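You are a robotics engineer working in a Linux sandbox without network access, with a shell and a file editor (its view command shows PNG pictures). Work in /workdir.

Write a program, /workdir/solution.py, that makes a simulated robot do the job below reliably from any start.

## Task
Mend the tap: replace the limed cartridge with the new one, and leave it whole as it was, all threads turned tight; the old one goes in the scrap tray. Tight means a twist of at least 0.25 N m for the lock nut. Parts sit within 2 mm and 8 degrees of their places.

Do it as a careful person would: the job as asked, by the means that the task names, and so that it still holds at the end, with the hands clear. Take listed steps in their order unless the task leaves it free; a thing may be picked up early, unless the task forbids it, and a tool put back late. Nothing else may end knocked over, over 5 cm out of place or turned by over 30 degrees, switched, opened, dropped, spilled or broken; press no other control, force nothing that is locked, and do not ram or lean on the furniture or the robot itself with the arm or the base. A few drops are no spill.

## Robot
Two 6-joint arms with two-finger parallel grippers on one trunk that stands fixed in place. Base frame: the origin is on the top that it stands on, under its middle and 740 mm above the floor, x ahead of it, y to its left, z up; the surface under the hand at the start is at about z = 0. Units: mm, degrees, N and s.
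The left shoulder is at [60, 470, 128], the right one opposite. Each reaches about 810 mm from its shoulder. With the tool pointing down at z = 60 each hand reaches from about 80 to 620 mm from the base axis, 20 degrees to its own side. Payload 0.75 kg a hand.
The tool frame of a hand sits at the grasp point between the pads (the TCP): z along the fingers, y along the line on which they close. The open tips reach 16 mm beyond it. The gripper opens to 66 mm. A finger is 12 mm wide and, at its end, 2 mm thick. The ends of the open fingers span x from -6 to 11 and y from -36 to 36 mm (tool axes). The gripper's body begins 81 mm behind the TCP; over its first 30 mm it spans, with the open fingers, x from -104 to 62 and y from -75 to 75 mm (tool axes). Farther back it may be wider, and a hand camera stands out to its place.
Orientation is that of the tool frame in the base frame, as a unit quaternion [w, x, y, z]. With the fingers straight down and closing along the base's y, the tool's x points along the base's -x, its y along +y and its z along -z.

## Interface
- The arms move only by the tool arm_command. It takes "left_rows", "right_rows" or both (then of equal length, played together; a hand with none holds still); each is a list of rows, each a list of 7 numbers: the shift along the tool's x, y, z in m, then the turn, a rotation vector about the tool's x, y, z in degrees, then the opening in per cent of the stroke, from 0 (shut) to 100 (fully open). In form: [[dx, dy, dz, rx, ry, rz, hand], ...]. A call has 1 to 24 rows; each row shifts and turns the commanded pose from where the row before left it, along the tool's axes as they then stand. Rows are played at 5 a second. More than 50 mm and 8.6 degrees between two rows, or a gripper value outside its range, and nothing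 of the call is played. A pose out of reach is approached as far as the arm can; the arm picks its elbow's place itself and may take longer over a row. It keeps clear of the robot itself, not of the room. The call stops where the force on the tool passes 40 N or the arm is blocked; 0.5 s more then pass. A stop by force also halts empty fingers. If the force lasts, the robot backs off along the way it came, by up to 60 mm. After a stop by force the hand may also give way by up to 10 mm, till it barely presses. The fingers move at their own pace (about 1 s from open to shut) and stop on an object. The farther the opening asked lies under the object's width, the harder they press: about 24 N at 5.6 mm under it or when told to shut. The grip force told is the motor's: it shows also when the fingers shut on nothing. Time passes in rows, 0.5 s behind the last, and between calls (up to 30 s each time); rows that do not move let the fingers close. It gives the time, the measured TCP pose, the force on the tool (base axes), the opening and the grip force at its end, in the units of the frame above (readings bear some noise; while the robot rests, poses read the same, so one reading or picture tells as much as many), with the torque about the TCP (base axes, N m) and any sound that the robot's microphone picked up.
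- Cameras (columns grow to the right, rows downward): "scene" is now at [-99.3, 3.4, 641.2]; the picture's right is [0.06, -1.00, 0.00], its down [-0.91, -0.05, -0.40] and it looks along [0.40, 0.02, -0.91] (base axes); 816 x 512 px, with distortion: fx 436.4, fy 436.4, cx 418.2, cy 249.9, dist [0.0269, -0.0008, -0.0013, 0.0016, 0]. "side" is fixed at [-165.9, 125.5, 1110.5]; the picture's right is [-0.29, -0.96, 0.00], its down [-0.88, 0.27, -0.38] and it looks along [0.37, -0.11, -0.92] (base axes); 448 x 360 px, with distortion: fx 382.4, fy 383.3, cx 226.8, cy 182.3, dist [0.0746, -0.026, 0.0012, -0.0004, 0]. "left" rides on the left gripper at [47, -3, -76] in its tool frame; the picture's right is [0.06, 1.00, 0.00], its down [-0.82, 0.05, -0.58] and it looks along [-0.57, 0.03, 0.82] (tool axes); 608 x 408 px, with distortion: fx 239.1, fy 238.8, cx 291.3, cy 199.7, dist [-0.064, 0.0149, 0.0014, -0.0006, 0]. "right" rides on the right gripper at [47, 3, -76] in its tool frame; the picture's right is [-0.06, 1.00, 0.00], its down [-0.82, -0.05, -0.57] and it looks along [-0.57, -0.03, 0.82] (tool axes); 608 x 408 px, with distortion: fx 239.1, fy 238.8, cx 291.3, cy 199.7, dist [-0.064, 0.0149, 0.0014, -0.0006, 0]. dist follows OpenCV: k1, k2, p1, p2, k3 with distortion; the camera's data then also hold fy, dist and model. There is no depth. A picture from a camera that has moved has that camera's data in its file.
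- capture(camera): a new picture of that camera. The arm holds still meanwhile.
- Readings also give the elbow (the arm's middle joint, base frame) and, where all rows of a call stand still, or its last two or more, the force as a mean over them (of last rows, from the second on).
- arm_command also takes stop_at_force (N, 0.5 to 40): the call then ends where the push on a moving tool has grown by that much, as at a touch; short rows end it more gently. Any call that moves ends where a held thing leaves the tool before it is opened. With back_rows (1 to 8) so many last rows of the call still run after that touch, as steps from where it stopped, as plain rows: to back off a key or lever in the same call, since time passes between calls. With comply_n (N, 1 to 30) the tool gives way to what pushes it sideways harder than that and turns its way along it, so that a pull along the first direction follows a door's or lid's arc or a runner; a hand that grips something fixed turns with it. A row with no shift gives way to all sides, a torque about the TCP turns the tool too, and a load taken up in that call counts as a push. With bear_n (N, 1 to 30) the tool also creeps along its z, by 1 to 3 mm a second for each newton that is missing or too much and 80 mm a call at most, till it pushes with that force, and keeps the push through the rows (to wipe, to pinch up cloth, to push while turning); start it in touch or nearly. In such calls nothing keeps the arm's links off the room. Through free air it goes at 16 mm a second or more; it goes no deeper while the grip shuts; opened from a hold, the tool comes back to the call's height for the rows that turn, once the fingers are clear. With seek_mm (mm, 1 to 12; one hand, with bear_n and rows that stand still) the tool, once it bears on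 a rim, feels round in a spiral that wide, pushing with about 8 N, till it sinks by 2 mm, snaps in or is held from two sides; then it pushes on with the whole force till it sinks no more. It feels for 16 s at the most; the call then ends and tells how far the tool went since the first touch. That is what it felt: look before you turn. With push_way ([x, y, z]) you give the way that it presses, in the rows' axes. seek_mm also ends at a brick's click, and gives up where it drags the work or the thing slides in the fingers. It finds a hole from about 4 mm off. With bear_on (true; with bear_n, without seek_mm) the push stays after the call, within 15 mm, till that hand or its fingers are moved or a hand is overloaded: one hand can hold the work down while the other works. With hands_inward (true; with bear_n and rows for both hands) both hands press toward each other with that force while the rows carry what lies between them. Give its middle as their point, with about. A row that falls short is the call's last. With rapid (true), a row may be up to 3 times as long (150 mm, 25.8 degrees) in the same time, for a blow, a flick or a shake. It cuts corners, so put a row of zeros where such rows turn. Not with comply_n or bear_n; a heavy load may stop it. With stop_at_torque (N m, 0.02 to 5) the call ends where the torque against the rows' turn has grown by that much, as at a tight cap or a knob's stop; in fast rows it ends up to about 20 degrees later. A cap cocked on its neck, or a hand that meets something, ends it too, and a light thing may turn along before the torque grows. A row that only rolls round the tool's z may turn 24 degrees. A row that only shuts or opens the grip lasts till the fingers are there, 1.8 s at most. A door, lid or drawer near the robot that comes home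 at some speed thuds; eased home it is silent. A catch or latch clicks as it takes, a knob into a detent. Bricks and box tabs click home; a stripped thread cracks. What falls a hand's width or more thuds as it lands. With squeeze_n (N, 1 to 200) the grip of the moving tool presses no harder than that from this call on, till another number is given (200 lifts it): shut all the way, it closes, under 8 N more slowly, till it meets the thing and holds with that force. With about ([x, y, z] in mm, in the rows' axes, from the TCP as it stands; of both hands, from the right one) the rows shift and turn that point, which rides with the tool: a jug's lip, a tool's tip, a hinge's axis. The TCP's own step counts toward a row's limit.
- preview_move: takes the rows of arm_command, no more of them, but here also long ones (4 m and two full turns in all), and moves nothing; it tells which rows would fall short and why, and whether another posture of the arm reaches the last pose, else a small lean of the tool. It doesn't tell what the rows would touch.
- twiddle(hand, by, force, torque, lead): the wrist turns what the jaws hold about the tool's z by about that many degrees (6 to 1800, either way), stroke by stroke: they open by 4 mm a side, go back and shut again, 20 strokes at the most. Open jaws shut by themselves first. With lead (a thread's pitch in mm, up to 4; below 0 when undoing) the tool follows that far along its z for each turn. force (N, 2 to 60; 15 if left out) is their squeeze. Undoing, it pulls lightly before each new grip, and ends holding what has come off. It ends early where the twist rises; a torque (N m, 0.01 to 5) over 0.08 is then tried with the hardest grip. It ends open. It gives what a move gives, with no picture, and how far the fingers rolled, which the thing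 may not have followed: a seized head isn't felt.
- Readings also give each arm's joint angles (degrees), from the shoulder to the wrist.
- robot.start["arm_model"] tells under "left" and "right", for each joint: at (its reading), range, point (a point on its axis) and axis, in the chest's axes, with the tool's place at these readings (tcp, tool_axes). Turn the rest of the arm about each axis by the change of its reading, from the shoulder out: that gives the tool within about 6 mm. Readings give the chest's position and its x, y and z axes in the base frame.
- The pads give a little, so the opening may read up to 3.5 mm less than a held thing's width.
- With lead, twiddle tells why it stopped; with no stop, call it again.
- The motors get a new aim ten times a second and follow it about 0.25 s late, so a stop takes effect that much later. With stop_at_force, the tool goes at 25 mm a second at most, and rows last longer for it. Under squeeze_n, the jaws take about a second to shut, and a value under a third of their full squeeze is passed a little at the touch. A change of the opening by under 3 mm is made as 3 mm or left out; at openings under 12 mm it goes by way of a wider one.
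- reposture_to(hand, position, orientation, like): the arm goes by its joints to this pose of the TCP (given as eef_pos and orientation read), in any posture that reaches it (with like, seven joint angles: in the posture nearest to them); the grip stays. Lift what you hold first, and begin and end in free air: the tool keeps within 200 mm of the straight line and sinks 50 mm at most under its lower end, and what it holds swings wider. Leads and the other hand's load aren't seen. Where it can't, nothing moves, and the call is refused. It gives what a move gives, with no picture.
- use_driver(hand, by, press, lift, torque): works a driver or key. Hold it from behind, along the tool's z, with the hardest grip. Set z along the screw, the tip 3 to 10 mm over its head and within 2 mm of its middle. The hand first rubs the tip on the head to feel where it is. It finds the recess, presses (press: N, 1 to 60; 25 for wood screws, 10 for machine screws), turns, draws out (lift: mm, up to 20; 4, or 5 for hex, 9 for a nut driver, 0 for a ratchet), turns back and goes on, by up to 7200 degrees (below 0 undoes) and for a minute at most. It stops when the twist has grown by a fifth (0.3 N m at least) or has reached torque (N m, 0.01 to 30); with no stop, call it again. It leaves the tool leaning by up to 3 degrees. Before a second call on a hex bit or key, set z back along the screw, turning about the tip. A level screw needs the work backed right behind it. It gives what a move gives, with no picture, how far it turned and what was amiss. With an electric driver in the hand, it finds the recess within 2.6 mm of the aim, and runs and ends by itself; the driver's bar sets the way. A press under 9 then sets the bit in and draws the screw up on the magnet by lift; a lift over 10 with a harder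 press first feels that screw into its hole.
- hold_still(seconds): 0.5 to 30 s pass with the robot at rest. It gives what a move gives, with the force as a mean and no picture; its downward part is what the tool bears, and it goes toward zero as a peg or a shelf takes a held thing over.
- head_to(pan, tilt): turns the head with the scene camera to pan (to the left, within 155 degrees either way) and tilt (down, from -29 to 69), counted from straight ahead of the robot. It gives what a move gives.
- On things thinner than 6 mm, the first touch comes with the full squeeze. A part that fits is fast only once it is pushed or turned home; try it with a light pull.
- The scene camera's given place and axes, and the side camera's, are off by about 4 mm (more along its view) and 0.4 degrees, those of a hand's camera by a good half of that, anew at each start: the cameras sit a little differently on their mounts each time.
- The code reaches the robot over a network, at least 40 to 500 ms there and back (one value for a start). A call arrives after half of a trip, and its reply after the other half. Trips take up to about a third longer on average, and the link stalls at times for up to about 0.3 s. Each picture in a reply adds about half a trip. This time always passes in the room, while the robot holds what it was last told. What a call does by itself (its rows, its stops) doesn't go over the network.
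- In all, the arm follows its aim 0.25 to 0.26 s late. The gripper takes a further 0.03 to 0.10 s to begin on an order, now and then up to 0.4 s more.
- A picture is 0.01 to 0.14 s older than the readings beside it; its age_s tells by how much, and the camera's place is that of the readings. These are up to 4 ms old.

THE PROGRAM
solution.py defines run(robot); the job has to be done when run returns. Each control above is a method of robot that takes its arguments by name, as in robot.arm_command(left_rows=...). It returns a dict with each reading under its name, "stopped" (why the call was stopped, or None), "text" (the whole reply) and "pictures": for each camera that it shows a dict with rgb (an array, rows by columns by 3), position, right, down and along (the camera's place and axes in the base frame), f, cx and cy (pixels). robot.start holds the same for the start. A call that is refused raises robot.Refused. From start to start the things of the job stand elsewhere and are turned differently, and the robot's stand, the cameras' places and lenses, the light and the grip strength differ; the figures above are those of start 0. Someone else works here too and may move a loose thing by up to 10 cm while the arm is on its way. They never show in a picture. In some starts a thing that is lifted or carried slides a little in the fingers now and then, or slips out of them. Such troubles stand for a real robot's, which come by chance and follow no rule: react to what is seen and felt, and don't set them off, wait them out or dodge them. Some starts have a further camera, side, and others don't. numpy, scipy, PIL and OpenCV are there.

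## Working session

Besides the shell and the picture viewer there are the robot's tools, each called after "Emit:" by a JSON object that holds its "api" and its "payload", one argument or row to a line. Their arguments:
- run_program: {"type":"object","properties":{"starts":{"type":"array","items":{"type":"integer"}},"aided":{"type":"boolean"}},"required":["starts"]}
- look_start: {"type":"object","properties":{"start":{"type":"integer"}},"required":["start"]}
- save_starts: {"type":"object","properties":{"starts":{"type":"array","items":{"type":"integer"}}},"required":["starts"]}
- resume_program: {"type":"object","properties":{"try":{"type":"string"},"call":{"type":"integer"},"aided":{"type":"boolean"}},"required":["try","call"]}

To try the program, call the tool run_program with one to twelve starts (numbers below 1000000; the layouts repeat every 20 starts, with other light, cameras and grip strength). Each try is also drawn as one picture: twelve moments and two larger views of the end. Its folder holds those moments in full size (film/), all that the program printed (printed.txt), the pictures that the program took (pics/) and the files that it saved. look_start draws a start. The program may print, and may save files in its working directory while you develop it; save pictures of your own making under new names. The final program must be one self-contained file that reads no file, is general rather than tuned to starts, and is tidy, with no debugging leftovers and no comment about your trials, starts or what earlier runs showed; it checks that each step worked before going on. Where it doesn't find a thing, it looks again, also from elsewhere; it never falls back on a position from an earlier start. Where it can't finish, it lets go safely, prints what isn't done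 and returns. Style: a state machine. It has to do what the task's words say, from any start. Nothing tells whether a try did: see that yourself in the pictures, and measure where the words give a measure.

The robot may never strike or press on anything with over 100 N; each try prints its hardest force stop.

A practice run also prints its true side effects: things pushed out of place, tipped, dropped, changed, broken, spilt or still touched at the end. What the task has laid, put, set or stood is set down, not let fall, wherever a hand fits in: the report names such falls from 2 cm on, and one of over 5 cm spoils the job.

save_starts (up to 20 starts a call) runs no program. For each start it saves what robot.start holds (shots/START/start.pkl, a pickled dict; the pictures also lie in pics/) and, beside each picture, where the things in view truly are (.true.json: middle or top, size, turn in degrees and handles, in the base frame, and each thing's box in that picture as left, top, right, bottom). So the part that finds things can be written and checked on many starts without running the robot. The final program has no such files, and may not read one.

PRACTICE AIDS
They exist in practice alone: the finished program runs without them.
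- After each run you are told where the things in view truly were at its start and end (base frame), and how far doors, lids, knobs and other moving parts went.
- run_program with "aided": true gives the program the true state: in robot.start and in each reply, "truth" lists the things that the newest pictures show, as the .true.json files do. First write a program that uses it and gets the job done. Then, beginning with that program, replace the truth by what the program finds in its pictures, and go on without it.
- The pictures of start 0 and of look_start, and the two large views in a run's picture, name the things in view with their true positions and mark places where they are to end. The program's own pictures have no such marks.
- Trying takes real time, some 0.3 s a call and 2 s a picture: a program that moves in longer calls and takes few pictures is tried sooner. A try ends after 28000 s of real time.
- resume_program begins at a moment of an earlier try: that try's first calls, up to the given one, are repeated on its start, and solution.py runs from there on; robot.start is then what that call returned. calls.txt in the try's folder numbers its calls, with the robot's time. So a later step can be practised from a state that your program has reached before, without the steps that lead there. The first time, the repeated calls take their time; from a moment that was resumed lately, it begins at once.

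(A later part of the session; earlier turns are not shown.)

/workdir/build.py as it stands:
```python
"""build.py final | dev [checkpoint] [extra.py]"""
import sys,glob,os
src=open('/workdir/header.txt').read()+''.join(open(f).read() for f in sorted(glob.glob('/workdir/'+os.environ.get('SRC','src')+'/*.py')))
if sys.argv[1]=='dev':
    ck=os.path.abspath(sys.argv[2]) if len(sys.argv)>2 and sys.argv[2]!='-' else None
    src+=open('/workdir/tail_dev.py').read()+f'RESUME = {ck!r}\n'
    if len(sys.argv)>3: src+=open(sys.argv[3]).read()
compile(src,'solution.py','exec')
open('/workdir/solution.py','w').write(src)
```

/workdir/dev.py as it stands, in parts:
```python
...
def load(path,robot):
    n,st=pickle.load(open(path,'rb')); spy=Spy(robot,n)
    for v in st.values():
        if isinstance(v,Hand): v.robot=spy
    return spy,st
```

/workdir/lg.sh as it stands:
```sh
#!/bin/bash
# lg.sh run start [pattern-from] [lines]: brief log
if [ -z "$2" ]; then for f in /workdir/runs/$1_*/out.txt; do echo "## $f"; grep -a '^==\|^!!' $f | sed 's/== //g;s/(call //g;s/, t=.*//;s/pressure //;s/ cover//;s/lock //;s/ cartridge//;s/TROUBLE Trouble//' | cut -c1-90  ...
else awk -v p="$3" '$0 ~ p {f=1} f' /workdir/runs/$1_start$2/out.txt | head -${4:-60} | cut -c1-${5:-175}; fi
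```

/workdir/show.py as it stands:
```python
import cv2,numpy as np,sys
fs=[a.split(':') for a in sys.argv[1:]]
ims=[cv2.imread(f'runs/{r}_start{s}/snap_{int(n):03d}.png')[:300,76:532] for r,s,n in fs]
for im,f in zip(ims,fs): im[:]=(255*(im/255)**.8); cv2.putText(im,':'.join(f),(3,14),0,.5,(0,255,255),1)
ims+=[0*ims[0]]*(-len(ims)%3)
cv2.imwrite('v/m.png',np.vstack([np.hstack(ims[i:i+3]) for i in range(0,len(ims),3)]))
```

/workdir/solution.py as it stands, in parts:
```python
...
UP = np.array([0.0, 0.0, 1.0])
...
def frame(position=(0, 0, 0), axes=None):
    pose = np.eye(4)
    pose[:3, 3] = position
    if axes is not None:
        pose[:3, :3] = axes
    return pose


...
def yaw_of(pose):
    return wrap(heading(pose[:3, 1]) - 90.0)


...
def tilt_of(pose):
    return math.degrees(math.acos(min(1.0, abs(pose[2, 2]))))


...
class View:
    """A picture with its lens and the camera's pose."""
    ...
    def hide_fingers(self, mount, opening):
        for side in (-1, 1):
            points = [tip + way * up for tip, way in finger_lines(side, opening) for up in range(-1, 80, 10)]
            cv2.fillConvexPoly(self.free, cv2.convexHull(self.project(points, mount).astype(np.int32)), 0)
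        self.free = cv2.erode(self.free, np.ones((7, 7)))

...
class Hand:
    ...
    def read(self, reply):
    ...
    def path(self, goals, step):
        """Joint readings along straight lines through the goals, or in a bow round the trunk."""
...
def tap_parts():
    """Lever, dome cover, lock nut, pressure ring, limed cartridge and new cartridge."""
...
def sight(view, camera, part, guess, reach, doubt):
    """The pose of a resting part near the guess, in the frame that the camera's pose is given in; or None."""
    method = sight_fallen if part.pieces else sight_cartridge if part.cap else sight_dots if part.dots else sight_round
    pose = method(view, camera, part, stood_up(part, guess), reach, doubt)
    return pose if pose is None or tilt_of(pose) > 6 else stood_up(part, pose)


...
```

```bash
cd /workdir && ./lg.sh 079 832 '.223. l20' 40 160 | sed 's/  */ /g;s/{.*//' | grep -v 'opening=66' | grep -v 'sight_fallen.*None' | head -24;  ./lg.sh 079 827 'DROP limed' 140 160 | sed 's/  */ /g;s/{.*//' | grep -v 'opening=66' | grep  'LOOK\|new_things\|: \[\|identify t' | head -30; python3 show.py 079:832:144 079:832:156 079:832:216 079:820:176 079:820:184 079:832:201
```

```text
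 [223] l20 [-1.7 173.9 179.1][-0.5 0.2] y0.2 F=[-3 2 -3] Mz=0.06 w=65.8 
 [225] LOOK pressure ring=[ 5.9 -0.5 100. ]/-97.0/t0
 sight_round pressure ring: None 
 identify None
 [227] l24 [-45.5 175.4 183.3][0.2 0.1] y-148.9 F=[ 1 -1 0] Mz=0.09 w=65.8 
 [228] l6 [-53.3 176.1 184.4][0.6 -0.2] y180.0 F=[ 2 -2 1] Mz=0.09 w=65.8 
 [230] LOOK pressure ring=[ 5.9 -0.5 100. ]/-97.0/t0
 sight_round pressure ring: None 
 identify None
 [232] l10 [137. 307.4 177.5][-1. -0.5] y-150.4 F=[-4 -1 -2] Mz=0.07 w=65.8 
 [234] LOOK pressure ring=[ 5.9 -0.5 100. ]/-97.0/t0
 sight_round pressure ring: None 
 sight_fallen pressure ring: [115.7 292.9 -0.1][0. 0.] y-147.5 
 identify tipped 90/1 [115.7 292.9 -0.1][0. -0.] y-147.5
 [236] l10 [106.7 269. 182.9][-0. -0.] y-110.2 F=[5 0 1] Mz=-0.08 w=65.8 
 [238] LOOK pressure ring=[ 5.9 -0.5 100. ]/-97.0/t0
 sight_round pressure ring: None 
 identify None
 [240] l24 [106.1 300.3 181.4][-0.1 -0.] y36.5 F=[4 0 1] Mz=-0.08 w=65.8 
 [241] l13 [106.1 316.1 181.2][0.1 -0.1] y110.3 F=[ 4 -1 2] Mz=-0.1 w=65.8 
 [243] LOOK pressure ring=[ 5.9 -0.5 100. ]/-97.0/t0
 sight_round pressure ring: None 
 sight_fallen pressure ring: [116. 293.2 0.1][0. 0.] y22.3 
 identify tipped 90/1 [116. 293.2 0.1][0. 0.] y22.3
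 [186] LOOK limed cartridge=[-221.7 -117.8 17. ]/161.0/t90
 [190] LOOK limed cartridge=[-221.7 -117.8 17. ]/161.0/t90
 [194] LOOK limed cartridge=[-221.7 -117.8 17. ]/161.0/t90
 new_things [[-200, -108], [92, 166], [96, 106], [44, 280], [-168, 32], [-184, 78]]
 [202] LOOK limed cartridge=[-221.7 -117.8 17. ]/161.0/t90
 [207] LOOK limed cartridge=[-221.7 -117.8 17. ]/161.0/t90
 [212] LOOK limed cartridge=[-221.7 -117.8 17. ]/161.0/t90
 sight_cartridge limed cartridge: [146.2 157.1 0.4][-9.8 -0.2] y-152.0 
 identify tipped 0/0 [146.2 157.1 0.4][-9.8 -0.2] y-152.0
 [216] LOOK limed cartridge=[-221.7 -117.8 17. ]/161.0/t90
 [220] LOOK limed cartridge=[-221.7 -117.8 17. ]/161.0/t90
 [225] LOOK limed cartridge=[-221.7 -117.8 17. ]/161.0/t90
 [230] LOOK limed cartridge=[-221.7 -117.8 17. ]/161.0/t90
 [234] LOOK limed cartridge=[-221.7 -117.8 17. ]/161.0/t90
 [238] LOOK limed cartridge=[-221.7 -117.8 17. ]/161.0/t90
 [242] LOOK limed cartridge=[-221.7 -117.8 17. ]/161.0/t90
 sight_cartridge limed cartridge: [24.1 191.3 5.8][-9.9 -17.2] y171.9 
 identify tipped 0/0 [24.1 191.3 5.8][-9.9 -17.2] y171.9
 [246] LOOK limed cartridge=[-221.7 -117.8 17. ]/161.0/t90
 [250] LOOK limed cartridge=[-221.7 -117.8 17. ]/161.0/t90
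 [255] LOOK limed cartridge=[-221.7 -117.8 17. ]/161.0/t90
 [260] LOOK limed cartridge=[-221.7 -117.8 17. ]/161.0/t90
 [264] LOOK limed cartridge=[-221.7 -117.8 17. ]/161.0/t90
 [268] LOOK limed cartridge=[-221.7 -117.8 17. ]/161.0/t90
 [272] LOOK limed cartridge=[-221.7 -117.8 17. ]/161.0/t90
 [276] LOOK limed cartridge=[-221.7 -117.8 17. ]/161.0/t90
```

View /workdir/v/m.png

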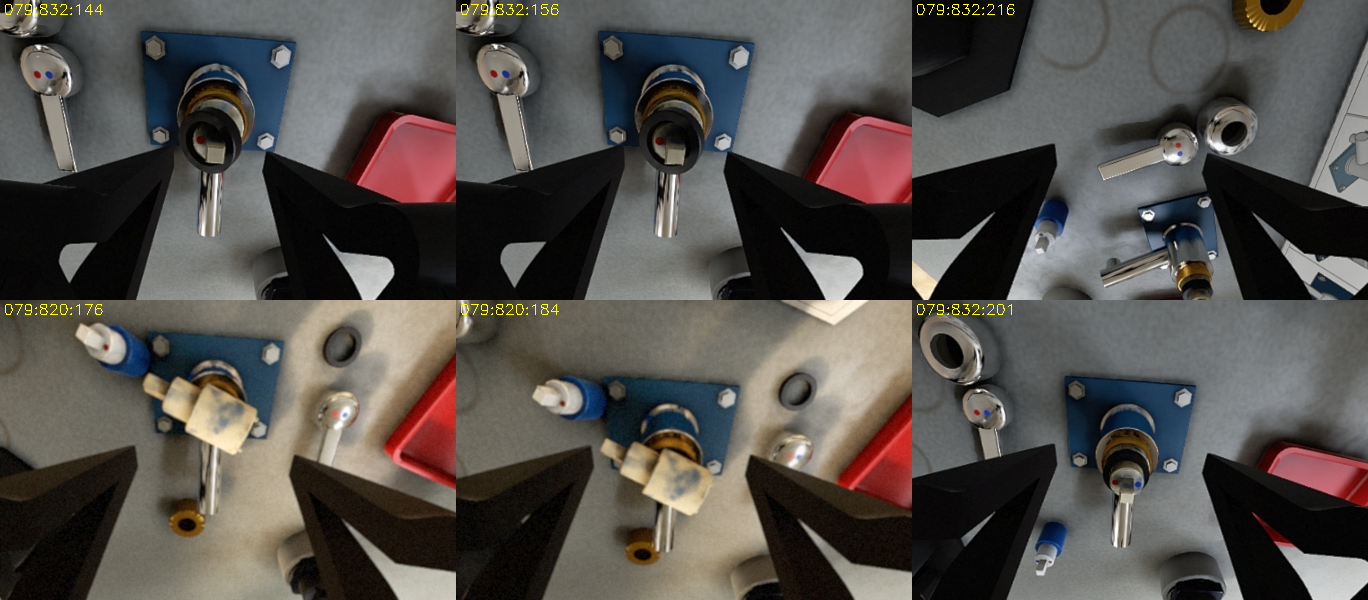

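```bash
cd /workdir && python3 build.py final && cat > t76.py <<'EOF'
import pickle, sys, glob, numpy as np, re, os
exec(open('solution.py').read())
np.set_printoptions(suppress=True,precision=1,linewidth=200)
parts={p.name:p for p in tap_parts()}
for f in sorted(glob.glob('runs/*/out.txt')):
    L=open(f,errors='ignore').read().split('\n')
    for i,l in enumerate(L):
        m=re.match(r'== search_tap (\w+ cartridge)',l)
        if not m: continue
        for l2 in L[i+1:i+8]:
            m2=re.match(r'\s+\[(\d+)\] LOOK(.*)',l2)
            if m2:
                sn=os.path.dirname(f)+f'/snap_{int(m2[1]):03d}.pkl'
                if not os.path.exists(sn): break
                s=pickle.load(open(sn,'rb')); v=View(s['pic'],s['pose']); v.hide_fingers(s['mount'],s['width'])
                p=parts[m[1]]
                r=sight(v,v.pose,p.forms[1],s['axis']@frame(p.catch*UP),25,4)
                if r is not None or '820' in f: print(sn[5:],m2[2],'->',None if r is None else ((r-s['axis'])[:3,3],round(yaw_of(r)),round(tilt_of(r))))
                else: print('.',end='')
                break
EOF
python3 t76.py
```

```text
............054_start29/snap_180.pkl  limed cartridge=[ 1.9  0.4 93. ]/-90.0/t0 -> (array([ 7.7,  6.3, 87.2]), 2, 0)
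..061_start402/snap_171.pkl  limed cartridge=[ -4.2  -8.7 116. ]/-88.0/t8 -> (array([-12.8,  -7. ,  87.4]), 9, 0)
.....079_start820/snap_176.pkl  limed cartridge=[  8.  10. 102.]/-10.0/t99 -> (array([ 0.9, -3.5, 90.5]), -113, 0)
079_start820/snap_283.pkl  limed cartridge=[  8.  10. 102.]/-10.0/t99 -> (array([ 0.7, -3.5, 90.6]), -113, 0)
079_start820/snap_418.pkl  limed cartridge=[  8.  10. 102.]/-10.0/t99 -> (array([ 0.7, -3.8, 90.2]), -113, 0)
079_start820/snap_589.pkl  limed cartridge=[  8.  10. 102.]/-10.0/t99 -> (array([ 1.1, -3.4, 91. ]), -113, 0)
079_start820/snap_779.pkl  limed cartridge=[  8.  10. 102.]/-10.0/t99 -> (array([ 0.7, -3.8, 89.8]), -113, 0)
079_start820/snap_946.pkl  limed cartridge=[  8.  10. 102.]/-10.0/t99 -> (array([ 0.9, -3.3, 91.1]), -113, 0)
079_start820/snap_1099.pkl  limed cartridge=[  8.  10. 102.]/-10.0/t99 -> (array([ 1.1, -3.3, 91.4]), -113, 0)
079_start820/snap_1257.pkl  limed cartridge=[  8.  10. 102.]/-10.0/t99 -> (array([ 1.2, -3.2, 91.2]), -113, 0)
079_start820/snap_1429.pkl  limed cartridge=[  8.  10. 102.]/-10.0/t99 -> (array([ 0.9, -3.3, 91. ]), -113, 0)
079_start820/snap_1621.pkl  limed cartridge=[  8.  10. 102.]/-10.0/t99 -> (array([ 0.7, -3.5, 91. ]), -113, 0)
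079_start820/snap_1804.pkl  limed cartridge=[  8.  10. 102.]/-10.0/t99 -> (array([ 1.2, -3.5, 91.3]), -113, 0)
.......
```

```bash
cd /workdir && ls src && wc -l src/*.py && grep -n "def " src/f_job.py
```

```text
a_geom.py
b_view.py
c_hand.py
d_parts.py
e_table.py
f_job.py
   141 src/a_geom.py
   196 src/b_view.py
   286 src/c_hand.py
   451 src/d_parts.py
   194 src/e_table.py
   770 src/f_job.py
  2038 total
18:def calibrate(hand, sightings, tap):
23:    def softened(pixels):
26:    def fitted(x):
29:    def cameras(x):
33:    def errors(x):
53:    def __init__(self, robot):
72:    def part(self):
76:    def other_hand(self):
79:    def run(self):
96:    def look_round(self):
116:    def stand_aside(self, hand):
122:    def overview(self):
128:    def survey(self):
159:    def seated(self, part):
162:    def sight_on_tap(self, part, foot):
171:    def find_axis(self, cartridge):
184:    def choose(self):
203:    def recover(self):
216:    def after_slip(self):
231:    def search_tap(self):
250:    def search_table(self):
262:    def finish(self):
267:    def give_up(self):
283:    def close_on(self, part, pose):
292:    def reach_round(self, part, goal):
306:    def pull(self):
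332:    def came_along(self, cartridge, lift):
339:    def wrist_at(self, angle, z):
346:    def regrip_nut(self, angle, foot):
356:    def unscrew(self):
369:    def hover(self, place, yaw, aside=-26):
388:    def hand_for(self, part, place):
394:    def likely_places(self, part):
400:    def locate(self, part):
422:    def best_grasp(self, part, opening):
441:    def see_again(self, view, part, reach, turn=25):
449:    def fetch(self):
463:        def over(lift):
466:        def come_down(lift):
495:    def feel_for_cap(self, cartridge, opening):
504:    def swing(self, form, spot, *stations):
511:    def turn_over(self):
534:    def step_clear(self, part):
539:    def drag_clear(self, part, grasp):
551:    def measure_held(self, part):
571:    def set_down(self, spot):
590:    def leave_for(self, taker):
598:    def park(self):
606:    def landing(self):
618:    def scrap(self):
643:    def in_tray(self):
655:    def check_tray(self):
661:    def look_for_tray(self):
666:    def change_hands(self, hand):
673:    def foot(self):
677:    def fit(self):
712:    def inspect(self):
724:    def square_stem(self):
738:    def twist(self, by):
743:    def tighten(self):
769:def run(robot):
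```

```bash
cd /workdir && sed -n 1,420p src/f_job.py
```

```text
# ---------------------------------------------------------------- the job

SURVEY_VIEWS = ((0, 200, 0, 0), (-45, 188, 50, -15), (-90, 188, 0, 0), (-135, 188, 50, -15),
                (-180, 212, -20, 5), (-180, 185, 0, 0))     # yaw, height, step back and lean of the hand
TURNS = (0, 30, -30, 60, -60, 90, -90, 135, -135, 180)
WRIST_SWING = 150.0     # the wrist rolls from this far on one side to as far on the other
THREAD_START = 82.0     # height of the nut's foot where its thread begins to take
THREAD_LENGTH = 700.0   # the nut turns by more than this before it is tight
TIGHT = 0.42            # N m beyond the wrist's friction
TIGHT_AT_LEAST = 0.32   # accepted where the fingers slip on the nut before that
SLIDE = 22.0            # how far a part can slide down in the fingers and still be held
WORKING_REACH = 560.0   # how far from its shoulder a hand works with ease
RETRIES = 11


def calibrate(hand, sightings, tap):
    """Fit the hand's joint offsets and camera mount to (view, plate's edges, lever's dots).

    Returns the worst view's error in pixels, the offsets, the mount and the tap's pose.
    """
    def softened(pixels):
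        return pixels / (1 + np.abs(pixels) / 0.6) ** 0.5

    def fitted(x):
        return x[:6], CAMERA_MOUNT[hand.side] @ nudge(x[6:12]), tap @ turned([*x[12:14], 0], x[14])

    def cameras(x):
        offsets, mount, pose = fitted(x)
        return [inv(pose) @ hand.arm.pose(view.q + offsets) @ mount for view, _, _ in sightings]

    def errors(x):
        dots = x[15:].reshape(2, 3)
        terms = [x[:6] / 2, 2 * hand.mount_errors(x[6:12]), x[12:14] / 6, x[14:15] / 0.7, (dots - usual).ravel() / 4]
        for camera, (view, edges, pixels) in zip(cameras(x), sightings):
            terms.append(softened(edge_errors(view, camera, edges)))
            if pixels is not None:
                terms.append(softened(3 * (view.project(dots, camera) - pixels).ravel()))
        return np.concatenate(terms)

    usual = np.array([[0, 5, 142.2], [0, -5, 142.2]])
    change = inv(CAMERA_MOUNT[hand.side]) @ hand.mount
    x = least_squares(errors, np.r_[np.zeros(6), change[:3, 3], rotvec(change[:3, :3]), np.zeros(3), usual.ravel()]).x
    worst = max(np.abs(edge_errors(view, camera, edges)).mean()
                for camera, (view, edges, _) in zip(cameras(x), sightings))
    return worst, *fitted(x)


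class Job:
    """The state machine. Each state is a method that does one step, checks it and returns the next state."""

    def __init__(self, robot):
        self.robot = robot
        self.hands = [Hand(robot, "left"), Hand(robot, "right")]
        self.worker, self.helper = self.hands
        self.hand = self.worker       # the hand in use
        self.scrapper = self.worker   # the hand that is to put the limed cartridge in the tray
        self.parts = tap_parts()
        self.lever, self.dome, self.nut, self.ring, self.old, self.new = self.parts
        covers = self.parts[:4]
        self.plan = ([(part, "table") for part in covers] + [(self.old, "tray"), (self.new, "tap")]
                     + [(part, "tap") for part in reversed(covers)])
        self.table = self.axis = None
        self.scene = View(robot.start["pictures"]["scene"])
        self.threaded = True
        self.wound = 0.0      # how far the nut has been screwed on
        self.relays = 0       # how often the limed cartridge has been left for the other hand
        self.failures = 0

    @property
    def part(self):
        return self.plan[0][0]

    @property
    def other_hand(self):
        return self.helper if self.hand is self.worker else self.worker

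    def run(self):
        state = self.look_round
        while state is not None:
            try:
                state = state()
            except Exception as trouble:
                self.failures += 1
                print(f"Setback: {trouble}.")
                if state == self.give_up:
                    return
                if isinstance(trouble, Slip) and self.failures <= 2 * RETRIES:
                    state = self.after_slip
                else:
                    state = self.recover if self.failures <= RETRIES else self.give_up

    # ------------------------------------------------------------ finding the bearings

    def look_round(self):
        """Find the tap, the leaflet, the tray and the new cartridge with the head's camera."""
        for pan, tilt in ((0, 60), (25, 55), (-25, 55), (0, 45), (0, 68), (None, None)):
            view = self.scene
            tap = find_tap(view)
            leaflet = None if tap is None else find_leaflet(view, tap)
            tray = find_tray(view, [250, 0], 400)
            if leaflet is not None and tray is not None:
                self.table = Table(tap, leaflet, tray, self.parts[:5], [hand.arm.shoulder for hand in self.hands])
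                place = find_blue_cartridge(view, self.table)
                if place is not None:
                    self.new.pose, self.table.parts = frame(place), self.parts
                    self.worker, self.helper = sorted(self.hands, key=lambda h: norm(h.arm.shoulder - tap[:3, 3]))
                    self.hand = self.scrapper = self.worker
                    return self.survey
            if pan is not None:
                self.robot.head_to(pan=pan, tilt=tilt)
                self.scene = self.overview()
        raise Trouble("the tap, the tray or the new cartridge is not to be seen")

    def stand_aside(self, hand):
        side = np.sign(hand.arm.shoulder[1])
        goal = pointing_down(at_height(frame(hand.arm.shoulder), 290)[:3, 3] + [250, 0, 0], -45 * side)
        if norm(hand.position - goal[:3, 3]) > 80:
            hand.travel(goal)

    def overview(self):
        """A picture from the head's camera, with the hands out of its way."""
        for hand in self.hands:
            self.stand_aside(hand)
        return View(self.robot.capture(camera="scene")["pictures"]["scene"])

    def survey(self):
        """Look at the tap from several sides, to learn where the working hand truly is."""
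        hand, table = self.worker, self.table
        self.scene = self.overview()
        for each in self.hands:
            each.find_mount()
        tap, sightings, hand.offsets = table.tap, [], np.zeros(6)
        for yaw, z, back, lean in SURVEY_VIEWS:
            goal = tap @ pointing_down(z * UP - back * unit(yaw), yaw, lean)
            if hand.joints_leaning(goal) is None:
                continue
            hand.travel(goal)
            view = hand.look()
            tracked = track_plate(view, inv(tap) @ view.pose, 24 if len(sightings) > 1 else 44)
            if tracked is not None:
                edges, camera = tracked
                sightings.append((view, edges, find_dots(view, shifted(camera, -self.lever.seat * UP), self.lever, 10)))
                error, hand.offsets, hand.mount, tap = calibrate(hand, sightings, table.tap)
        if len(sightings) < 4:
            raise Trouble("the hand's camera does not find the tap")
        if error > 1.0 and len(sightings) > 4:
            fits = [calibrate(hand, some, table.tap) for some in itertools.combinations(sightings, len(sightings) - 1)]
            error, hand.offsets, hand.mount, tap = min(fits, key=lambda fit: fit[0])
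        if error > min(1.2 + 0.4 * self.failures, 3):
            raise Trouble("the views of the tap do not agree")
        correction = tap @ inv(table.tap)
        table.tap, table.leaflet, table.tray = tap, correction @ table.leaflet, correction @ table.tray
        self.new.pose = correction @ self.new.pose
        self.axis, hand.doubt = tap, 2.5
        return self.choose

    def seated(self, part):
        return self.axis @ frame(part.seat * UP)

    def sight_on_tap(self, part, foot):
        """Look from just above at a part whose foot should be at that height on the tap."""
        hand = self.worker
        goal = self.table.tap @ pointing_down(max(foot + part.height + 24, 150) * UP, 180)
        hand.rise(goal[2, 3])
        hand.move(goal, goal, step=15)
        view = hand.look()
        return sight_dots(view, view.pose, part, self.axis @ frame(foot * UP), 4, 2.5)

    def find_axis(self, cartridge):
        """The dots of the cartridge in the tap show the axis and the hand's height. Returns whether it is home."""
        pose = self.sight_on_tap(cartridge, cartridge.seat)
        known = cartridge.place == "tap"
        if pose is None or norm((pose - self.axis)[:2, 3]) > 7 or abs(pose[2, 3] - cartridge.seat) > 3 + 4 * known:
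            return False
        if known:
            self.worker.correct_height(0.8 * (cartridge.seat - pose[2, 3]))
        self.axis = turned(pose[:3, 3] * [1, 1, 0], yaw_of(self.table.tap))
        return abs(wrap(yaw_of(pose) - yaw_of(self.axis))) < 7

    # ------------------------------------------------------------ choosing what comes next

    def choose(self):
        """The next state follows from where the part in turn is and where it has to go."""
        if not self.plan:
            return self.finish
        part, goal = self.plan[0]
        if part.place == goal:
            print(f"The {part.name} is {'in' if goal == 'tray' else 'on'} the {goal}.")
            self.plan.pop(0)
            self.failures = 0
            self.change_hands(self.worker)
            return self.choose
        if part.place == "hand":
            ready = self.hand is self.worker and not part.tipped
            return self.scrap if goal == "tray" else self.fit if goal == "tap" and ready else self.park
        if part.place in ("table", "unknown"):
            return self.fetch if part.place == "table" else self.search_table
        self.change_hands(self.worker)
        return self.unscrew if part is self.nut and self.threaded else self.pull

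    def recover(self):
        """Get the hand into free air."""
        if self.axis is None:
            return self.look_round
        hand = self.hand
        if hand.load is None:
            hand.grip(max(hand.opening, hand.width + 14))
        hand.rise()
        place = self.part.place if self.plan else None
        if place == "table" or (place == "loose on the tap" and self.failures % 3 == 0):
            return self.search_table
        return self.search_tap if place == "unknown" else self.choose

    def after_slip(self):
        """A cartridge may still hang by its stem; else the part has come down below the hand."""
        hand = self.hand
        part, hand.load = hand.load, None
        hand.grip(0)
        if part.cap and abs(hand.width - 2 * STEM_HALF) < 4:
            part.place, part.held[2, 3] = "hand", part.height + 4
            hand.load, hand.clasp = part, hand.width
            return self.recover
        part.place, part.pose = "table", at_height(levelled(hand.pose @ part.held), 0)
        place = part.pose[:3, 3]
        hand.grip(max(hand.width + 14, part.width + 6))
        hand.rise(max(hand.position[2] + 10, TRAVEL + 15))
        return self.search_tap if norm(place - self.axis[:3, 3]) < 25 else self.search_table

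    def search_tap(self):
        """The lever or a cartridge may be down, caught higher up, or off. A round part is felt for round the stem."""
        self.change_hands(self.worker)
        hand, part = self.hand, self.part
        part.form = part.forms[0]
        self.threaded |= part is self.nut and self.failures > RETRIES / 2
        poses = [self.axis @ frame((THREAD_START + 4 if part is self.nut else part.seat) * UP)]
        if part.dots:
            hand.grip(STROKE)
            hand.travel(self.table.tap @ pointing_down((TRAVEL + 15) * UP, 180))
            view = hand.look()
            poses = [sight_dots(view, view.pose, part, poses[0], 4, 3),
                     sight(view, view.pose, part, self.axis @ frame((part.catch - 4) * UP), 25 if part.cap else 5, 4)]
        for pose, leeway in zip(poses, (7, 30 if part.cap else 14)):
            if pose is not None and norm((pose - self.axis)[:2, 3]) < leeway and tilt_of(pose) < 35:
                part.place, part.pose = "loose on the tap", pose
                return self.choose
        return self.search_table

    def search_table(self):
        """See where a part has come to rest, and which way up. It may lie in the tray, or in another part's place."""
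        part = self.part
        if part is self.old and self.in_tray():
            part.place = "tray"
            return self.choose
        for other in self.parts:
            if self.failures >= 3 and other is not part and other.place == "table":
                self.locate(other)
        self.locate(part)
        return self.choose

    def finish(self):
        for hand in self.hands:
            self.stand_aside(hand)
        print("The tap is mended.")

    def give_up(self):
        """Stand what is held on the table, clear the hands away and tell what is left."""
        left = ", ".join(f"{part.name} to the {goal}" for part, goal in self.plan)
        print(f"Not done: {left}.")
        hand = self.hand
        try:
            if hand.load is not None and hand.width >= 3:
                self.set_down(self.table.free_spot(hand.load, [(hand, inv(hand.load.held))]))
        finally:
            hand.load = None
            hand.grip(STROKE)
        for hand in self.hands:
            self.stand_aside(hand)

    # ------------------------------------------------------------ taking parts

    def close_on(self, part, pose):
        """Shut the fingers on the part at that pose, and check that they have it."""
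        hand = self.hand
        hand.grip(0)
        if abs(hand.width - part.width) > 3:
            raise Trouble(f"the fingers missed the {part.name}")
        part.held = inv(hand.pose) @ pose
        part.held[1, 3], hand.clasp = 0.0, hand.width

    def reach_round(self, part, goal):
        """Bring the open fingers round a part on the tap."""
        hand = self.hand
        hand.grip(part.width + 18)
        if norm((hand.position - goal[:3, 3])[:2]) > 30:
            hand.travel(goal)
        if hand.position[2] > goal[2, 3] + 20:
            hand.move(at_height(goal, max(goal[2, 3] + 35, 150)), step=15)
            clear = hand.feel(shifted(goal, 6 * UP))
        else:
            clear = not hand.move(goal)
        if not (clear and hand.lower(goal[:3, 3])):
            raise Trouble(f"the fingers ran into the {part.name}")

    def pull(self):
        """Lift a loose part off the tap. A round one that may hang askew is tried from another side each time."""
        hand, part = self.hand, self.part
        if part is self.ring and self.old.place == "tap":
            self.find_axis(self.old)
        pose = self.seated(part) if part.pose is None else part.pose
        if part.place == "loose on the tap" and not part.dots:
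            poses = [pose @ turned((0, 0, 0), turn) for turn in (0, 45, -45, 90, -90)]
            poses = [each for each in poses if hand.reaches(each @ part.grasp())] or [pose]
            pose = poses[(self.failures - 1) % len(poses)]
        self.reach_round(part, pose @ part.grasp())
        self.close_on(part, pose)
        hand.load = part
        clear = shifted(hand.pose, (part.catch - pose[2, 3] + 8) * UP)
        if not hand.feel(clear, force=16, step=5):
            hand.load = None
            self.threaded |= part is self.nut
            raise Trouble(f"the {part.name} does not come off")
        if part is self.ring and self.came_along(self.old, hand.pose @ part.held @ inv(pose)):
            hand.bear(3, 36)
            hand.load, part.form.grip = None, part.grip + 1.5
            raise Trouble("the cartridge came up with the ring")
        part.place, part.pose = "hand", None
        hand.rise()
        return self.choose

    def came_along(self, cartridge, lift):
        """Whether the cartridge's dots are seen where they would be if it had been lifted too."""
        view = self.hand.look()
        guess = lift @ self.seated(cartridge)
        pose = sight_dots(view, view.pose, cartridge, guess, 4, 4)
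        return pose is not None and norm((pose - guess)[:3, 3]) < 6 and turn_between(pose, guess) < 20

    def wrist_at(self, angle, z):
        """The pose on the tap's axis at that height, with the wrist's roll at that angle."""
        hand = self.hand
        goal = self.axis @ pointing_down(z * UP, -90)
        sense = np.sign(hand.arm.axes[5, 2])
        return goal @ frame(axes=rot([0, 0, -sense * (angle - hand.joints_for(goal)[5])]))

    def regrip_nut(self, angle, foot):
        """Open, roll the wrist to that angle and take the nut again."""
        hand, nut = self.hand, self.nut
        goal = self.wrist_at(angle, foot + nut.grip)
        if hand.position[2] < goal[2, 3] + 20:
            hand.grip(nut.width + 18)
            hand.roll(-np.sign(hand.arm.axes[5, 2]) * (angle - hand.q[5]), 23)
        self.reach_round(nut, goal)
        self.close_on(nut, self.axis @ frame(foot * UP))

    def unscrew(self):
        """Turn the lock nut off its thread in strokes of the wrist."""
        hand, nut = self.hand, self.nut
        self.find_axis(self.new if self.new.place == "tap" else self.old)
        for stroke in range(5):
            self.regrip_nut(WRIST_SWING * -np.sign(hand.arm.axes[5, 2]), min(nut.seat + stroke, THREAD_START))
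            if stroke == 0:
                hand.roll(-40, 4)
            hand.roll(-2 * WRIST_SWING + 40 * (stroke == 0), 16)
        hand.grip(nut.width + 18)
        nut.pose, self.threaded = self.axis @ frame(THREAD_START * UP), False
        return self.pull

    def hover(self, place, yaw, aside=-26):
        """Bring the hand's camera over or beside a place. Returns the picture, or None if there is no way to."""
        hand = self.hand
        hand.grip(STROKE)
        ways = itertools.product((-26, 0, 40, 90), TURNS)
        for back, turn in sorted(ways, key=lambda way: 2 * abs(way[0] - aside) + abs(way[1])):
            q = hand.joints_leaning(pointing_down([*place[:2], TRAVEL], yaw + turn) @ frame([back, 0, 0]))
            if q is None or abs(q[5]) > ROLL_LIMIT:
                continue
            goal = hand.arm.pose(q + hand.offsets)
            _, down, ahead = apply(inv(goal @ hand.mount), place)
            if abs(down) < 0.66 * ahead and self.table.room_for_hand(goal, STROKE) > 12:
                try:
                    hand.travel(goal)
                except Trouble:
                    return None
                return hand.look()
        return None

    def hand_for(self, part, place):
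        """The hand that is to put the part in its place, unless it is far for that one and nearer for the other."""
        taker = self.scrapper if part is self.old else self.worker
        nearest = min(self.hands, key=lambda hand: norm(place - hand.arm.shoulder))
        return nearest if norm((place - taker.arm.shoulder)[:2]) > WORKING_REACH else taker

    def likely_places(self, part):
        """Where a part was last, where the head's camera sees something new, and where the tap may hide it."""
        yield part.pose[:3, 3]
        yield from self.table.new_things(self.scene, self.overview(), part)
        yield from apply(self.table.tap, circle(80, 0, 5))

    def locate(self, part):
        """Look for a part in all its forms, till views from two sides agree on its form and pose."""
        usual = yaw_of(part.pose)
        for place in filter(self.table.is_near, self.likely_places(part)):
            self.change_hands(self.hand_for(part, place))
            hand, seen, aside = self.hand, [], 40
            for looks, turn in enumerate((180, 250, 110, 0, 180)):
                view = self.hover(place, usual + turn, aside) if seen or looks < 2 else None
                if view is None:
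                    break
                self.table.hide_known(view, part)
                form, pose = identify(view, part.forms, turned(place * [1, 1, 0], usual), hand.doubt)
                if form is None or not self.table.is_free_for(part, form, pose):
                    continue
                if any(form is same and agree(form, pose, other, hand.doubt) for same, other in seen):
                    part.form, part.place, part.pose = form, "table", pose
                    return
                seen.append((form, pose))
                place, aside = pose[:3, 3], 40 if abs(form.handle) > 40 else -26
        part.place = "unknown"
        raise Trouble(f"the {part.name} is not to be found")
```

```bash
cd /workdir && sed -n 420,770p src/f_job.py
```

```text
        raise Trouble(f"the {part.name} is not to be found")

    def best_grasp(self, part, opening):
        """The usual grasp on a part, or one that is turned or leans as far as it takes to have room and reach."""
        options = []
        for turn, lean in itertools.product(range(-170, 181, 10), (0, 12, -12, 24, -24)):
            if abs(unit(turn)[1]) > (0.1 if part.tipped == 90 else 0.7 if part.handle else 1):
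                continue
            grasp = part.grasp(turn, lean)
            room = self.table.room_for_hand(part.pose @ grasp, opening, part)
            eye = (frame(45 * UP) @ grasp @ self.hand.mount)[:3, 3]
            hidden = self.table.gap(apply(part.pose, np.linspace(part.height * UP, eye, 8)), part).min() < 5
            regrasp = lean != 0 or (bool(part.dots) and abs(turn) > 20)
            cost = abs(turn) / 10 + 0.8 * abs(lean) + 10 * regrasp + 30 * hidden + 6 * max(0, 9 - room)
            options.append((cost, grasp))
        for _, grasp in sorted(options, key=lambda option: option[0]):
            if self.hand.reaches(part.pose @ grasp):
                return grasp
        self.change_hands(self.other_hand)
        raise Trouble(f"the {part.name} is out of reach")

    def see_again(self, view, part, reach, turn=25):
        """Better a part's pose. One that stands has to be seen where it was; a fallen one is too hard to see."""
        pose = sight(view, view.pose, part, part.pose, reach, 2 + self.hand.doubt)
        if pose is not None and abs(wrap(yaw_of(pose) - yaw_of(part.pose))) <= (25 if part.pieces else turn):
            part.pose = pose
        elif not part.tipped:
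            raise Trouble(f"the {part.name} is no longer where it was")

    def fetch(self):
        """Find a part on the table and pick it up; a fallen one so that it can be stood up, if there is room to."""
        hand, part = self.hand, self.part
        view = self.hover(part.pose[:3, 3], yaw_of(part.pose) + 180, 40 if part.handle > 40 else -26)
        if view is None:
            self.change_hands(self.other_hand)
            raise Trouble(f"the {part.name} is out of sight")
        self.see_again(view, part, 14 + 2 * hand.doubt + 20 * bool(part.dots), 180)
        opening = min(STROKE, part.width + 18)
        to_right = part.tipped and part is not self.old and hand is self.worker and all(
            hand.reaches(pose) and self.table.room_for_hand(pose, opening, part) > 4
            for pose in part.pose @ part.righting())
        grasp = part.righting()[0] if to_right else self.best_grasp(part, opening)

        def over(lift):
            return part.pose @ frame(lift * UP) @ grasp

        def come_down(lift):
            if not hand.feel(over(lift), step=min(lift, 15)):
                raise Trouble(f"something is in the way to the {part.name}")

        high = max(part.height + TIPS + 22 - part.grip, 45)
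        hand.travel(over(high))
        come_down(high)
        self.see_again(hand.look(), part, 8 + hand.doubt)
        if (part.tipped or part.handle) and self.failures % 2 and self.table.room_for_hand(over(0), opening, part) < -2:
            self.drag_clear(part, over(0))
            raise Trouble(f"the {part.name} lay too close to its neighbour")
        hand.grip(opening)
        come_down(part.height + TIPS + 4 - part.grip)
        self.see_again(hand.look(), part, 3 + hand.doubt / 2)
        come_down(7)
        goal = over(0)[:3, 3]
        hand.lower(goal - 12 * UP * (part.height < TIPS))
        if hand.position[2] > goal[2] + 2 + hand.doubt:
            raise Trouble(f"the fingers ran into the {part.name}")
        if part.cap:
            self.feel_for_cap(part, opening)
        self.close_on(part, part.pose)
        hand.load, part.place = part, "hand"
        if to_right:
            return self.turn_over
        self.step_clear(part)
        hand.rise()
        return self.choose

    def feel_for_cap(self, cartridge, opening):
        """If the fingertips shut on a cartridge's wide body, it stands higher than it looked: go up to its cap."""
        hand = self.hand
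        hand.grip(0)
        if abs(hand.width - 2 * cartridge.radius) < 3:
            hand.grip(opening)
            cartridge.pose, goal = shifted(cartridge.pose, 6 * UP), shifted(hand.pose, 6 * UP)
            hand.move(goal, goal)

    def swing(self, form, spot, *stations):
        """Take the pads through stations of a form's swing over a spot, from the first of them, where they are."""
        way = np.vstack([np.linspace(start, end, 2 + int(abs(start[2] - end[2]) / 8))[1:]
                         for start, end in zip(stations, stations[1:])])
        if self.hand.move(*(spot @ form.station(*station) for station in way), step=6):
            raise Trouble(f"there is no room to turn the {form.name} over")

    def turn_over(self):
        """Swing the wrist round a fallen part and set it down; take it anew till it stands as it should."""
        hand, part = self.hand, self.part
        while True:
            form, spot, (x, _, lean) = part.form, part.pose, part.swing[-1]
            self.swing(form, spot, (0, form.grip - PADS[2], form.swing[0][2]), *form.swing)
            hand.lower(apply(spot, [x, 0, 0]), PADS)
            part.form, part.place, hand.load = part.forms[form.becomes], "table", None
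            part.pose, low = spot @ frame([x, 0, 0]), apply(inv(spot) @ hand.pose, PADS)[2]
            hand.grip(hand.width + 12)
            if not part.tipped:
                break
            self.swing(form, spot, (x, low, lean), *reversed(form.swing))
            hand.lower(apply(part.pose, (part.grip - PADS[2]) * UP), PADS)
            self.close_on(part, part.pose)
            hand.load, part.place = part, "hand"
        up, out, _ = 35 * unit(-lean)
        self.swing(form, spot, (x, low, lean), (x + out, low + up, lean), (x + out, low + 60, 0))
        self.locate(part)
        if part.tipped:
            raise Trouble(f"the {part.name} has not stayed upright")
        return self.choose

    def step_clear(self, part):
        """Draw a part that was just taken from beside or under its neighbour."""
        if self.table.room_round(part, 20) < 6:
            self.hand.move(shifted(self.hand.pose, 9 * self.table.way_out(part, 20) + 3 * UP), step=3)

    def drag_clear(self, part, grasp):
        """Where the fingers have no room beside a part, set their shut tips on its shoulder and draw it away."""
        hand, way = self.hand, self.table.way_out(part, 4)
        goal = shifted(grasp, (part.height - 6 + TIPS - part.grip) * UP - 0.45 * part.radius * way)
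        hand.grip(0)
        hand.feel(shifted(goal, (10 + hand.doubt) * UP))
        hand.lower(goal[:3, 3])
        hand.move(shifted(hand.pose, 30 * way), step=4, stop_at_force=25)
        hand.rise()

    # ------------------------------------------------------------ putting parts away

    def measure_held(self, part):
        """See how the part sits in the fingers. Returns whether it was made out."""
        if part.tipped:
            return False
        hand = self.hand
        view = hand.look()
        lean = math.degrees(math.atan2(-part.held[0, 2], -part.held[2, 2]))
        guess = frame(part.held[:3, 3], rot([0, lean, 0]) @ np.diag([1.0, -1, -1]))
        if part.dots:
            pose = (sight_cartridge if part is self.new else sight_dots)(view, hand.mount, part, guess, 10, 6)
        else:
            pose = sight_round(view, hand.mount, part, guess, 5, 4, tilts=(0, -6, 6, -12, 12))
        if pose is None or abs(apply(pose, part.grip * UP)[1]) > 4:
            return False
        if part.dots and turn_between(pose, part.held) > 35:
            return False
        turn = heading(part.held[:3, 0])
        part.held = pose if part.dots or abs(turn) > 25 else pose @ turned((0, 0, 0), -turn)
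        return True

    def set_down(self, spot):
        """Stand the held part on a spot, and let go."""
        hand = self.hand
        part = hand.load
        goal = spot @ inv(part.held)
        if not hand.reaches(goal):
            goal = spot @ inv(frame(part.held[:3, 3], np.diag([1.0, -1, -1])))
        hand.travel(goal)
        if hand.feel(shifted(goal, (7 + hand.doubt) * UP), step=12):
            hand.lower(spot[:3, 3] - (12 + 1.5 * hand.doubt) * UP, part.held[:3, 3])
        if self.foot() > spot[2, 3] + min(part.height, SLIDE) + 1.5 * hand.doubt:
            self.table.litter.append(spot[:3, 3])
            raise Trouble(f"something lies where the {part.name} was to stand")
        part.pose, part.place, hand.load = at_height(levelled(hand.pose @ part.held), spot[2, 3]), "table", None
        if not part.dots:
            part.pose = turned(part.pose[:3, 3], yaw_of(spot))
        hand.grip(part.width + 18)
        hand.rise()

    def leave_for(self, taker):
        """Stand the held part on a free spot where that hand can take it, and stand it up if it has fallen."""
        hand, part = self.hand, self.part
        grasps = part.righting() if part.tipped and taker is hand else [part.grasp()]
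        grips = [(hand, inv(part.held))] + [(taker, grasp) for grasp in grasps]
        self.set_down(self.table.free_spot(part, grips, TURNS if part.tipped or taker is not hand else (0,)))
        self.change_hands(taker)

    def park(self):
        """Stand the held part on the table, for the working hand."""
        self.measure_held(self.part)
        self.leave_for(self.worker)
        if self.part.tipped:
            raise Trouble(f"the {self.part.name} has yet to be stood up")
        return self.choose

    def landing(self):
        """Where in the tray the hand can stand the cartridge that it holds, or None."""
        hand, part, tray = self.hand, self.old, self.table.tray
        nearer = unit(heading(hand.arm.shoulder - tray[:3, 3]))
        for shift, turn in itertools.product((0, 18), TURNS):
            spot = turned(tray[:3, 3] + shift * nearer + TRAY_FLOOR * UP, yaw_of(self.table.tap) + turn)
            spot = spot @ frame([-0.3 * part.handle, 0, 0])
            goal = spot @ inv(part.held)
            if hand.reaches(shifted(goal, -15 * nearer)) and self.table.room_for_hand(goal, STROKE, "tray") > 20:
                return spot
        return None

    def scrap(self):
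        """Stand the limed cartridge in the tray, or leave it where the other hand can take it."""
        hand, part, table = self.hand, self.old, self.table
        self.measure_held(part)
        for _ in range(4):
            spot = self.landing()
            if spot is None:
                self.scrapper = self.other_hand
                self.leave_for(self.scrapper)
                self.relays += 1
                if self.relays > 2:
                    raise Trouble("neither hand reaches the tray")
                return self.choose
            hand.travel(spot @ inv(part.held))
            tray = find_tray(hand.look(), spot[:3, 3], 130)
            if tray is None:
                self.look_for_tray()
                continue
            moved = norm((tray[:3, 3] - table.tray[:3, 3])[:2])
            if moved < 12 + 1.5 * hand.doubt:
                self.set_down(spot)
                return self.check_tray
            table.tray = tray
        raise Trouble("the tray is not to be found")

    def in_tray(self):
        """Look into the tray for the limed cartridge."""
        hand, table = self.hand, self.table
        for _ in range(2):
            view = self.hover(table.tray[:3, 3], yaw_of(hand.pose)) or hand.look()
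            tray = find_tray(view, table.tray[:3, 3], 130)
            if tray is not None:
                table.tray = tray
                return something_in(view, tray)
            self.look_for_tray()
        return False

    def check_tray(self):
        if not self.in_tray():
            raise Trouble("the limed cartridge is not in the tray")
        self.old.place = "tray"
        return self.choose

    def look_for_tray(self):
        tray = find_tray(self.overview(), [250, 0], 400)
        if tray is not None:
            self.table.tray = tray

    def change_hands(self, hand):
        if hand is not self.hand:
            self.stand_aside(self.hand)
            self.hand = hand

    # ------------------------------------------------------------ putting parts on

    def foot(self):
        """How high the held part's foot is."""
        return (self.hand.pose @ self.part.held)[2, 3]

    def fit(self):
        """Lower the held part on to the tap, feeling for the way where it catches."""
        hand, part = self.hand, self.part
        hand.travel(self.seated(part) @ part.grasp())
        if not self.measure_held(part) or tilt_of(part.held) > 9 or abs(wrap(heading(part.held[:3, 0]))) > 28:
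            self.park()
            raise Trouble(f"the {part.name} has to be taken anew")
        rest = THREAD_START if part is self.nut else part.seat
        point, axis = part.held[:3, 3], self.axis[:3, 3]
        hand.travel(self.seated(part) @ inv(part.held))
        for over in (25, 9):
            if self.foot() > part.catch + over + 2:
                hand.feel(self.axis @ frame((part.catch + over) * UP) @ inv(part.held), step=5)
        hand.lower(axis + (part.catch + 2) * UP, point)
        for attempt in range(7):
            twist = 12 if part is self.nut else min(1.5 * attempt, 3 if part is self.lever else 8)
            hand.grope(axis, point, 2 + 0.5 * attempt, twist)
            if self.foot() < part.catch - 2.5:
                hand.lower(axis + (rest - 2) * UP, point)
            if self.foot() < rest + part.slack:
                break
        else:
            hand.rise()
            if self.failures:
                self.park()
            raise Trouble(f"the {part.name} does not go on")
        if part.dots:
            hand.bear(10 if part is self.lever else 5, 6)
        hand.load, part.pose, part.place = None, self.axis @ frame(max(rest, self.foot()) * UP), "loose on the tap"
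        hand.grip(part.width + 16)
        if part is self.nut:
            self.wound = 0.0
            return self.tighten
        return self.inspect

    def inspect(self):
        """The dots show whether the cartridge or the lever is down in its place and turned as it should be."""
        part = self.part
        if part is self.new and not self.find_axis(part):
            raise Trouble("the new cartridge is not in its place")
        if part is self.lever:
            pose = self.sight_on_tap(part, part.seat)
            if pose is None or pose[2, 3] > part.seat + 3 or abs(wrap(yaw_of(pose) - yaw_of(self.axis))) > 7:
                raise Trouble("the lever is not in its place")
        part.place, part.pose = "tap", None
        return self.square_stem if part is self.ring else self.choose

    def square_stem(self):
        """The cartridge has play till the nut is on, and the lever will follow it: pinch its square stem straight."""
        hand, cartridge = self.hand, self.new
        goal = self.seated(cartridge) @ pads_at(0, cartridge.height - 5, 0)
        for _ in range(2):
            hand.move(shifted(goal, 10 * UP), step=8)
            hand.lower(goal[:3, 3])
            hand.grip(0)
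            pinched = hand.width
            hand.grip(cartridge.width + 18)
            if abs(pinched - 2 * STEM_HALF) < 2:
                return self.choose
        raise Trouble("the fingers missed the cartridge's stem")

    def twist(self, by):
        """Roll the wrist a little, and read the twist that then stands."""
        self.hand.send([[0, 0, 0, 0, 0, by]] + [[0] * 6] * 3)
        return self.hand.moment[2]

    def tighten(self):
        """Screw the lock nut down in strokes of the wrist, till the twist shows that it is tight."""
        hand, nut = self.hand, self.nut
        start = WRIST_SWING * np.sign(hand.arm.axes[5, 2])
        self.threaded, idle = True, []
        for _ in range(8):
            self.regrip_nut(start, max(THREAD_START - self.wound / 270, nut.seat))
            stopped = hand.roll(2 * WRIST_SWING - 36, 12, bear_n=2, stop_at_torque=0.25)
            self.wound += abs(hand.q[5] - start)
            if not stopped:
                idle.append(self.twist(3))
                continue
            friction, twists = np.clip(np.median(idle or [0.1]), 0.0, 0.25), [0.0]
            while len(twists) < 13 and twists[-1] < TIGHT:
                twists.append(self.twist(3) - friction)
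            if twists[-1] < TIGHT and np.median(twists[-5:]) < TIGHT_AT_LEAST:
                continue
            self.twist(-2)
            hand.grip(nut.width + 18)
            if self.wound < THREAD_LENGTH:
                break
            nut.place, nut.pose = "tap", None
            return self.choose
        raise Trouble("the lock nut does not screw home")


def run(robot):
    Job(robot).run()
```

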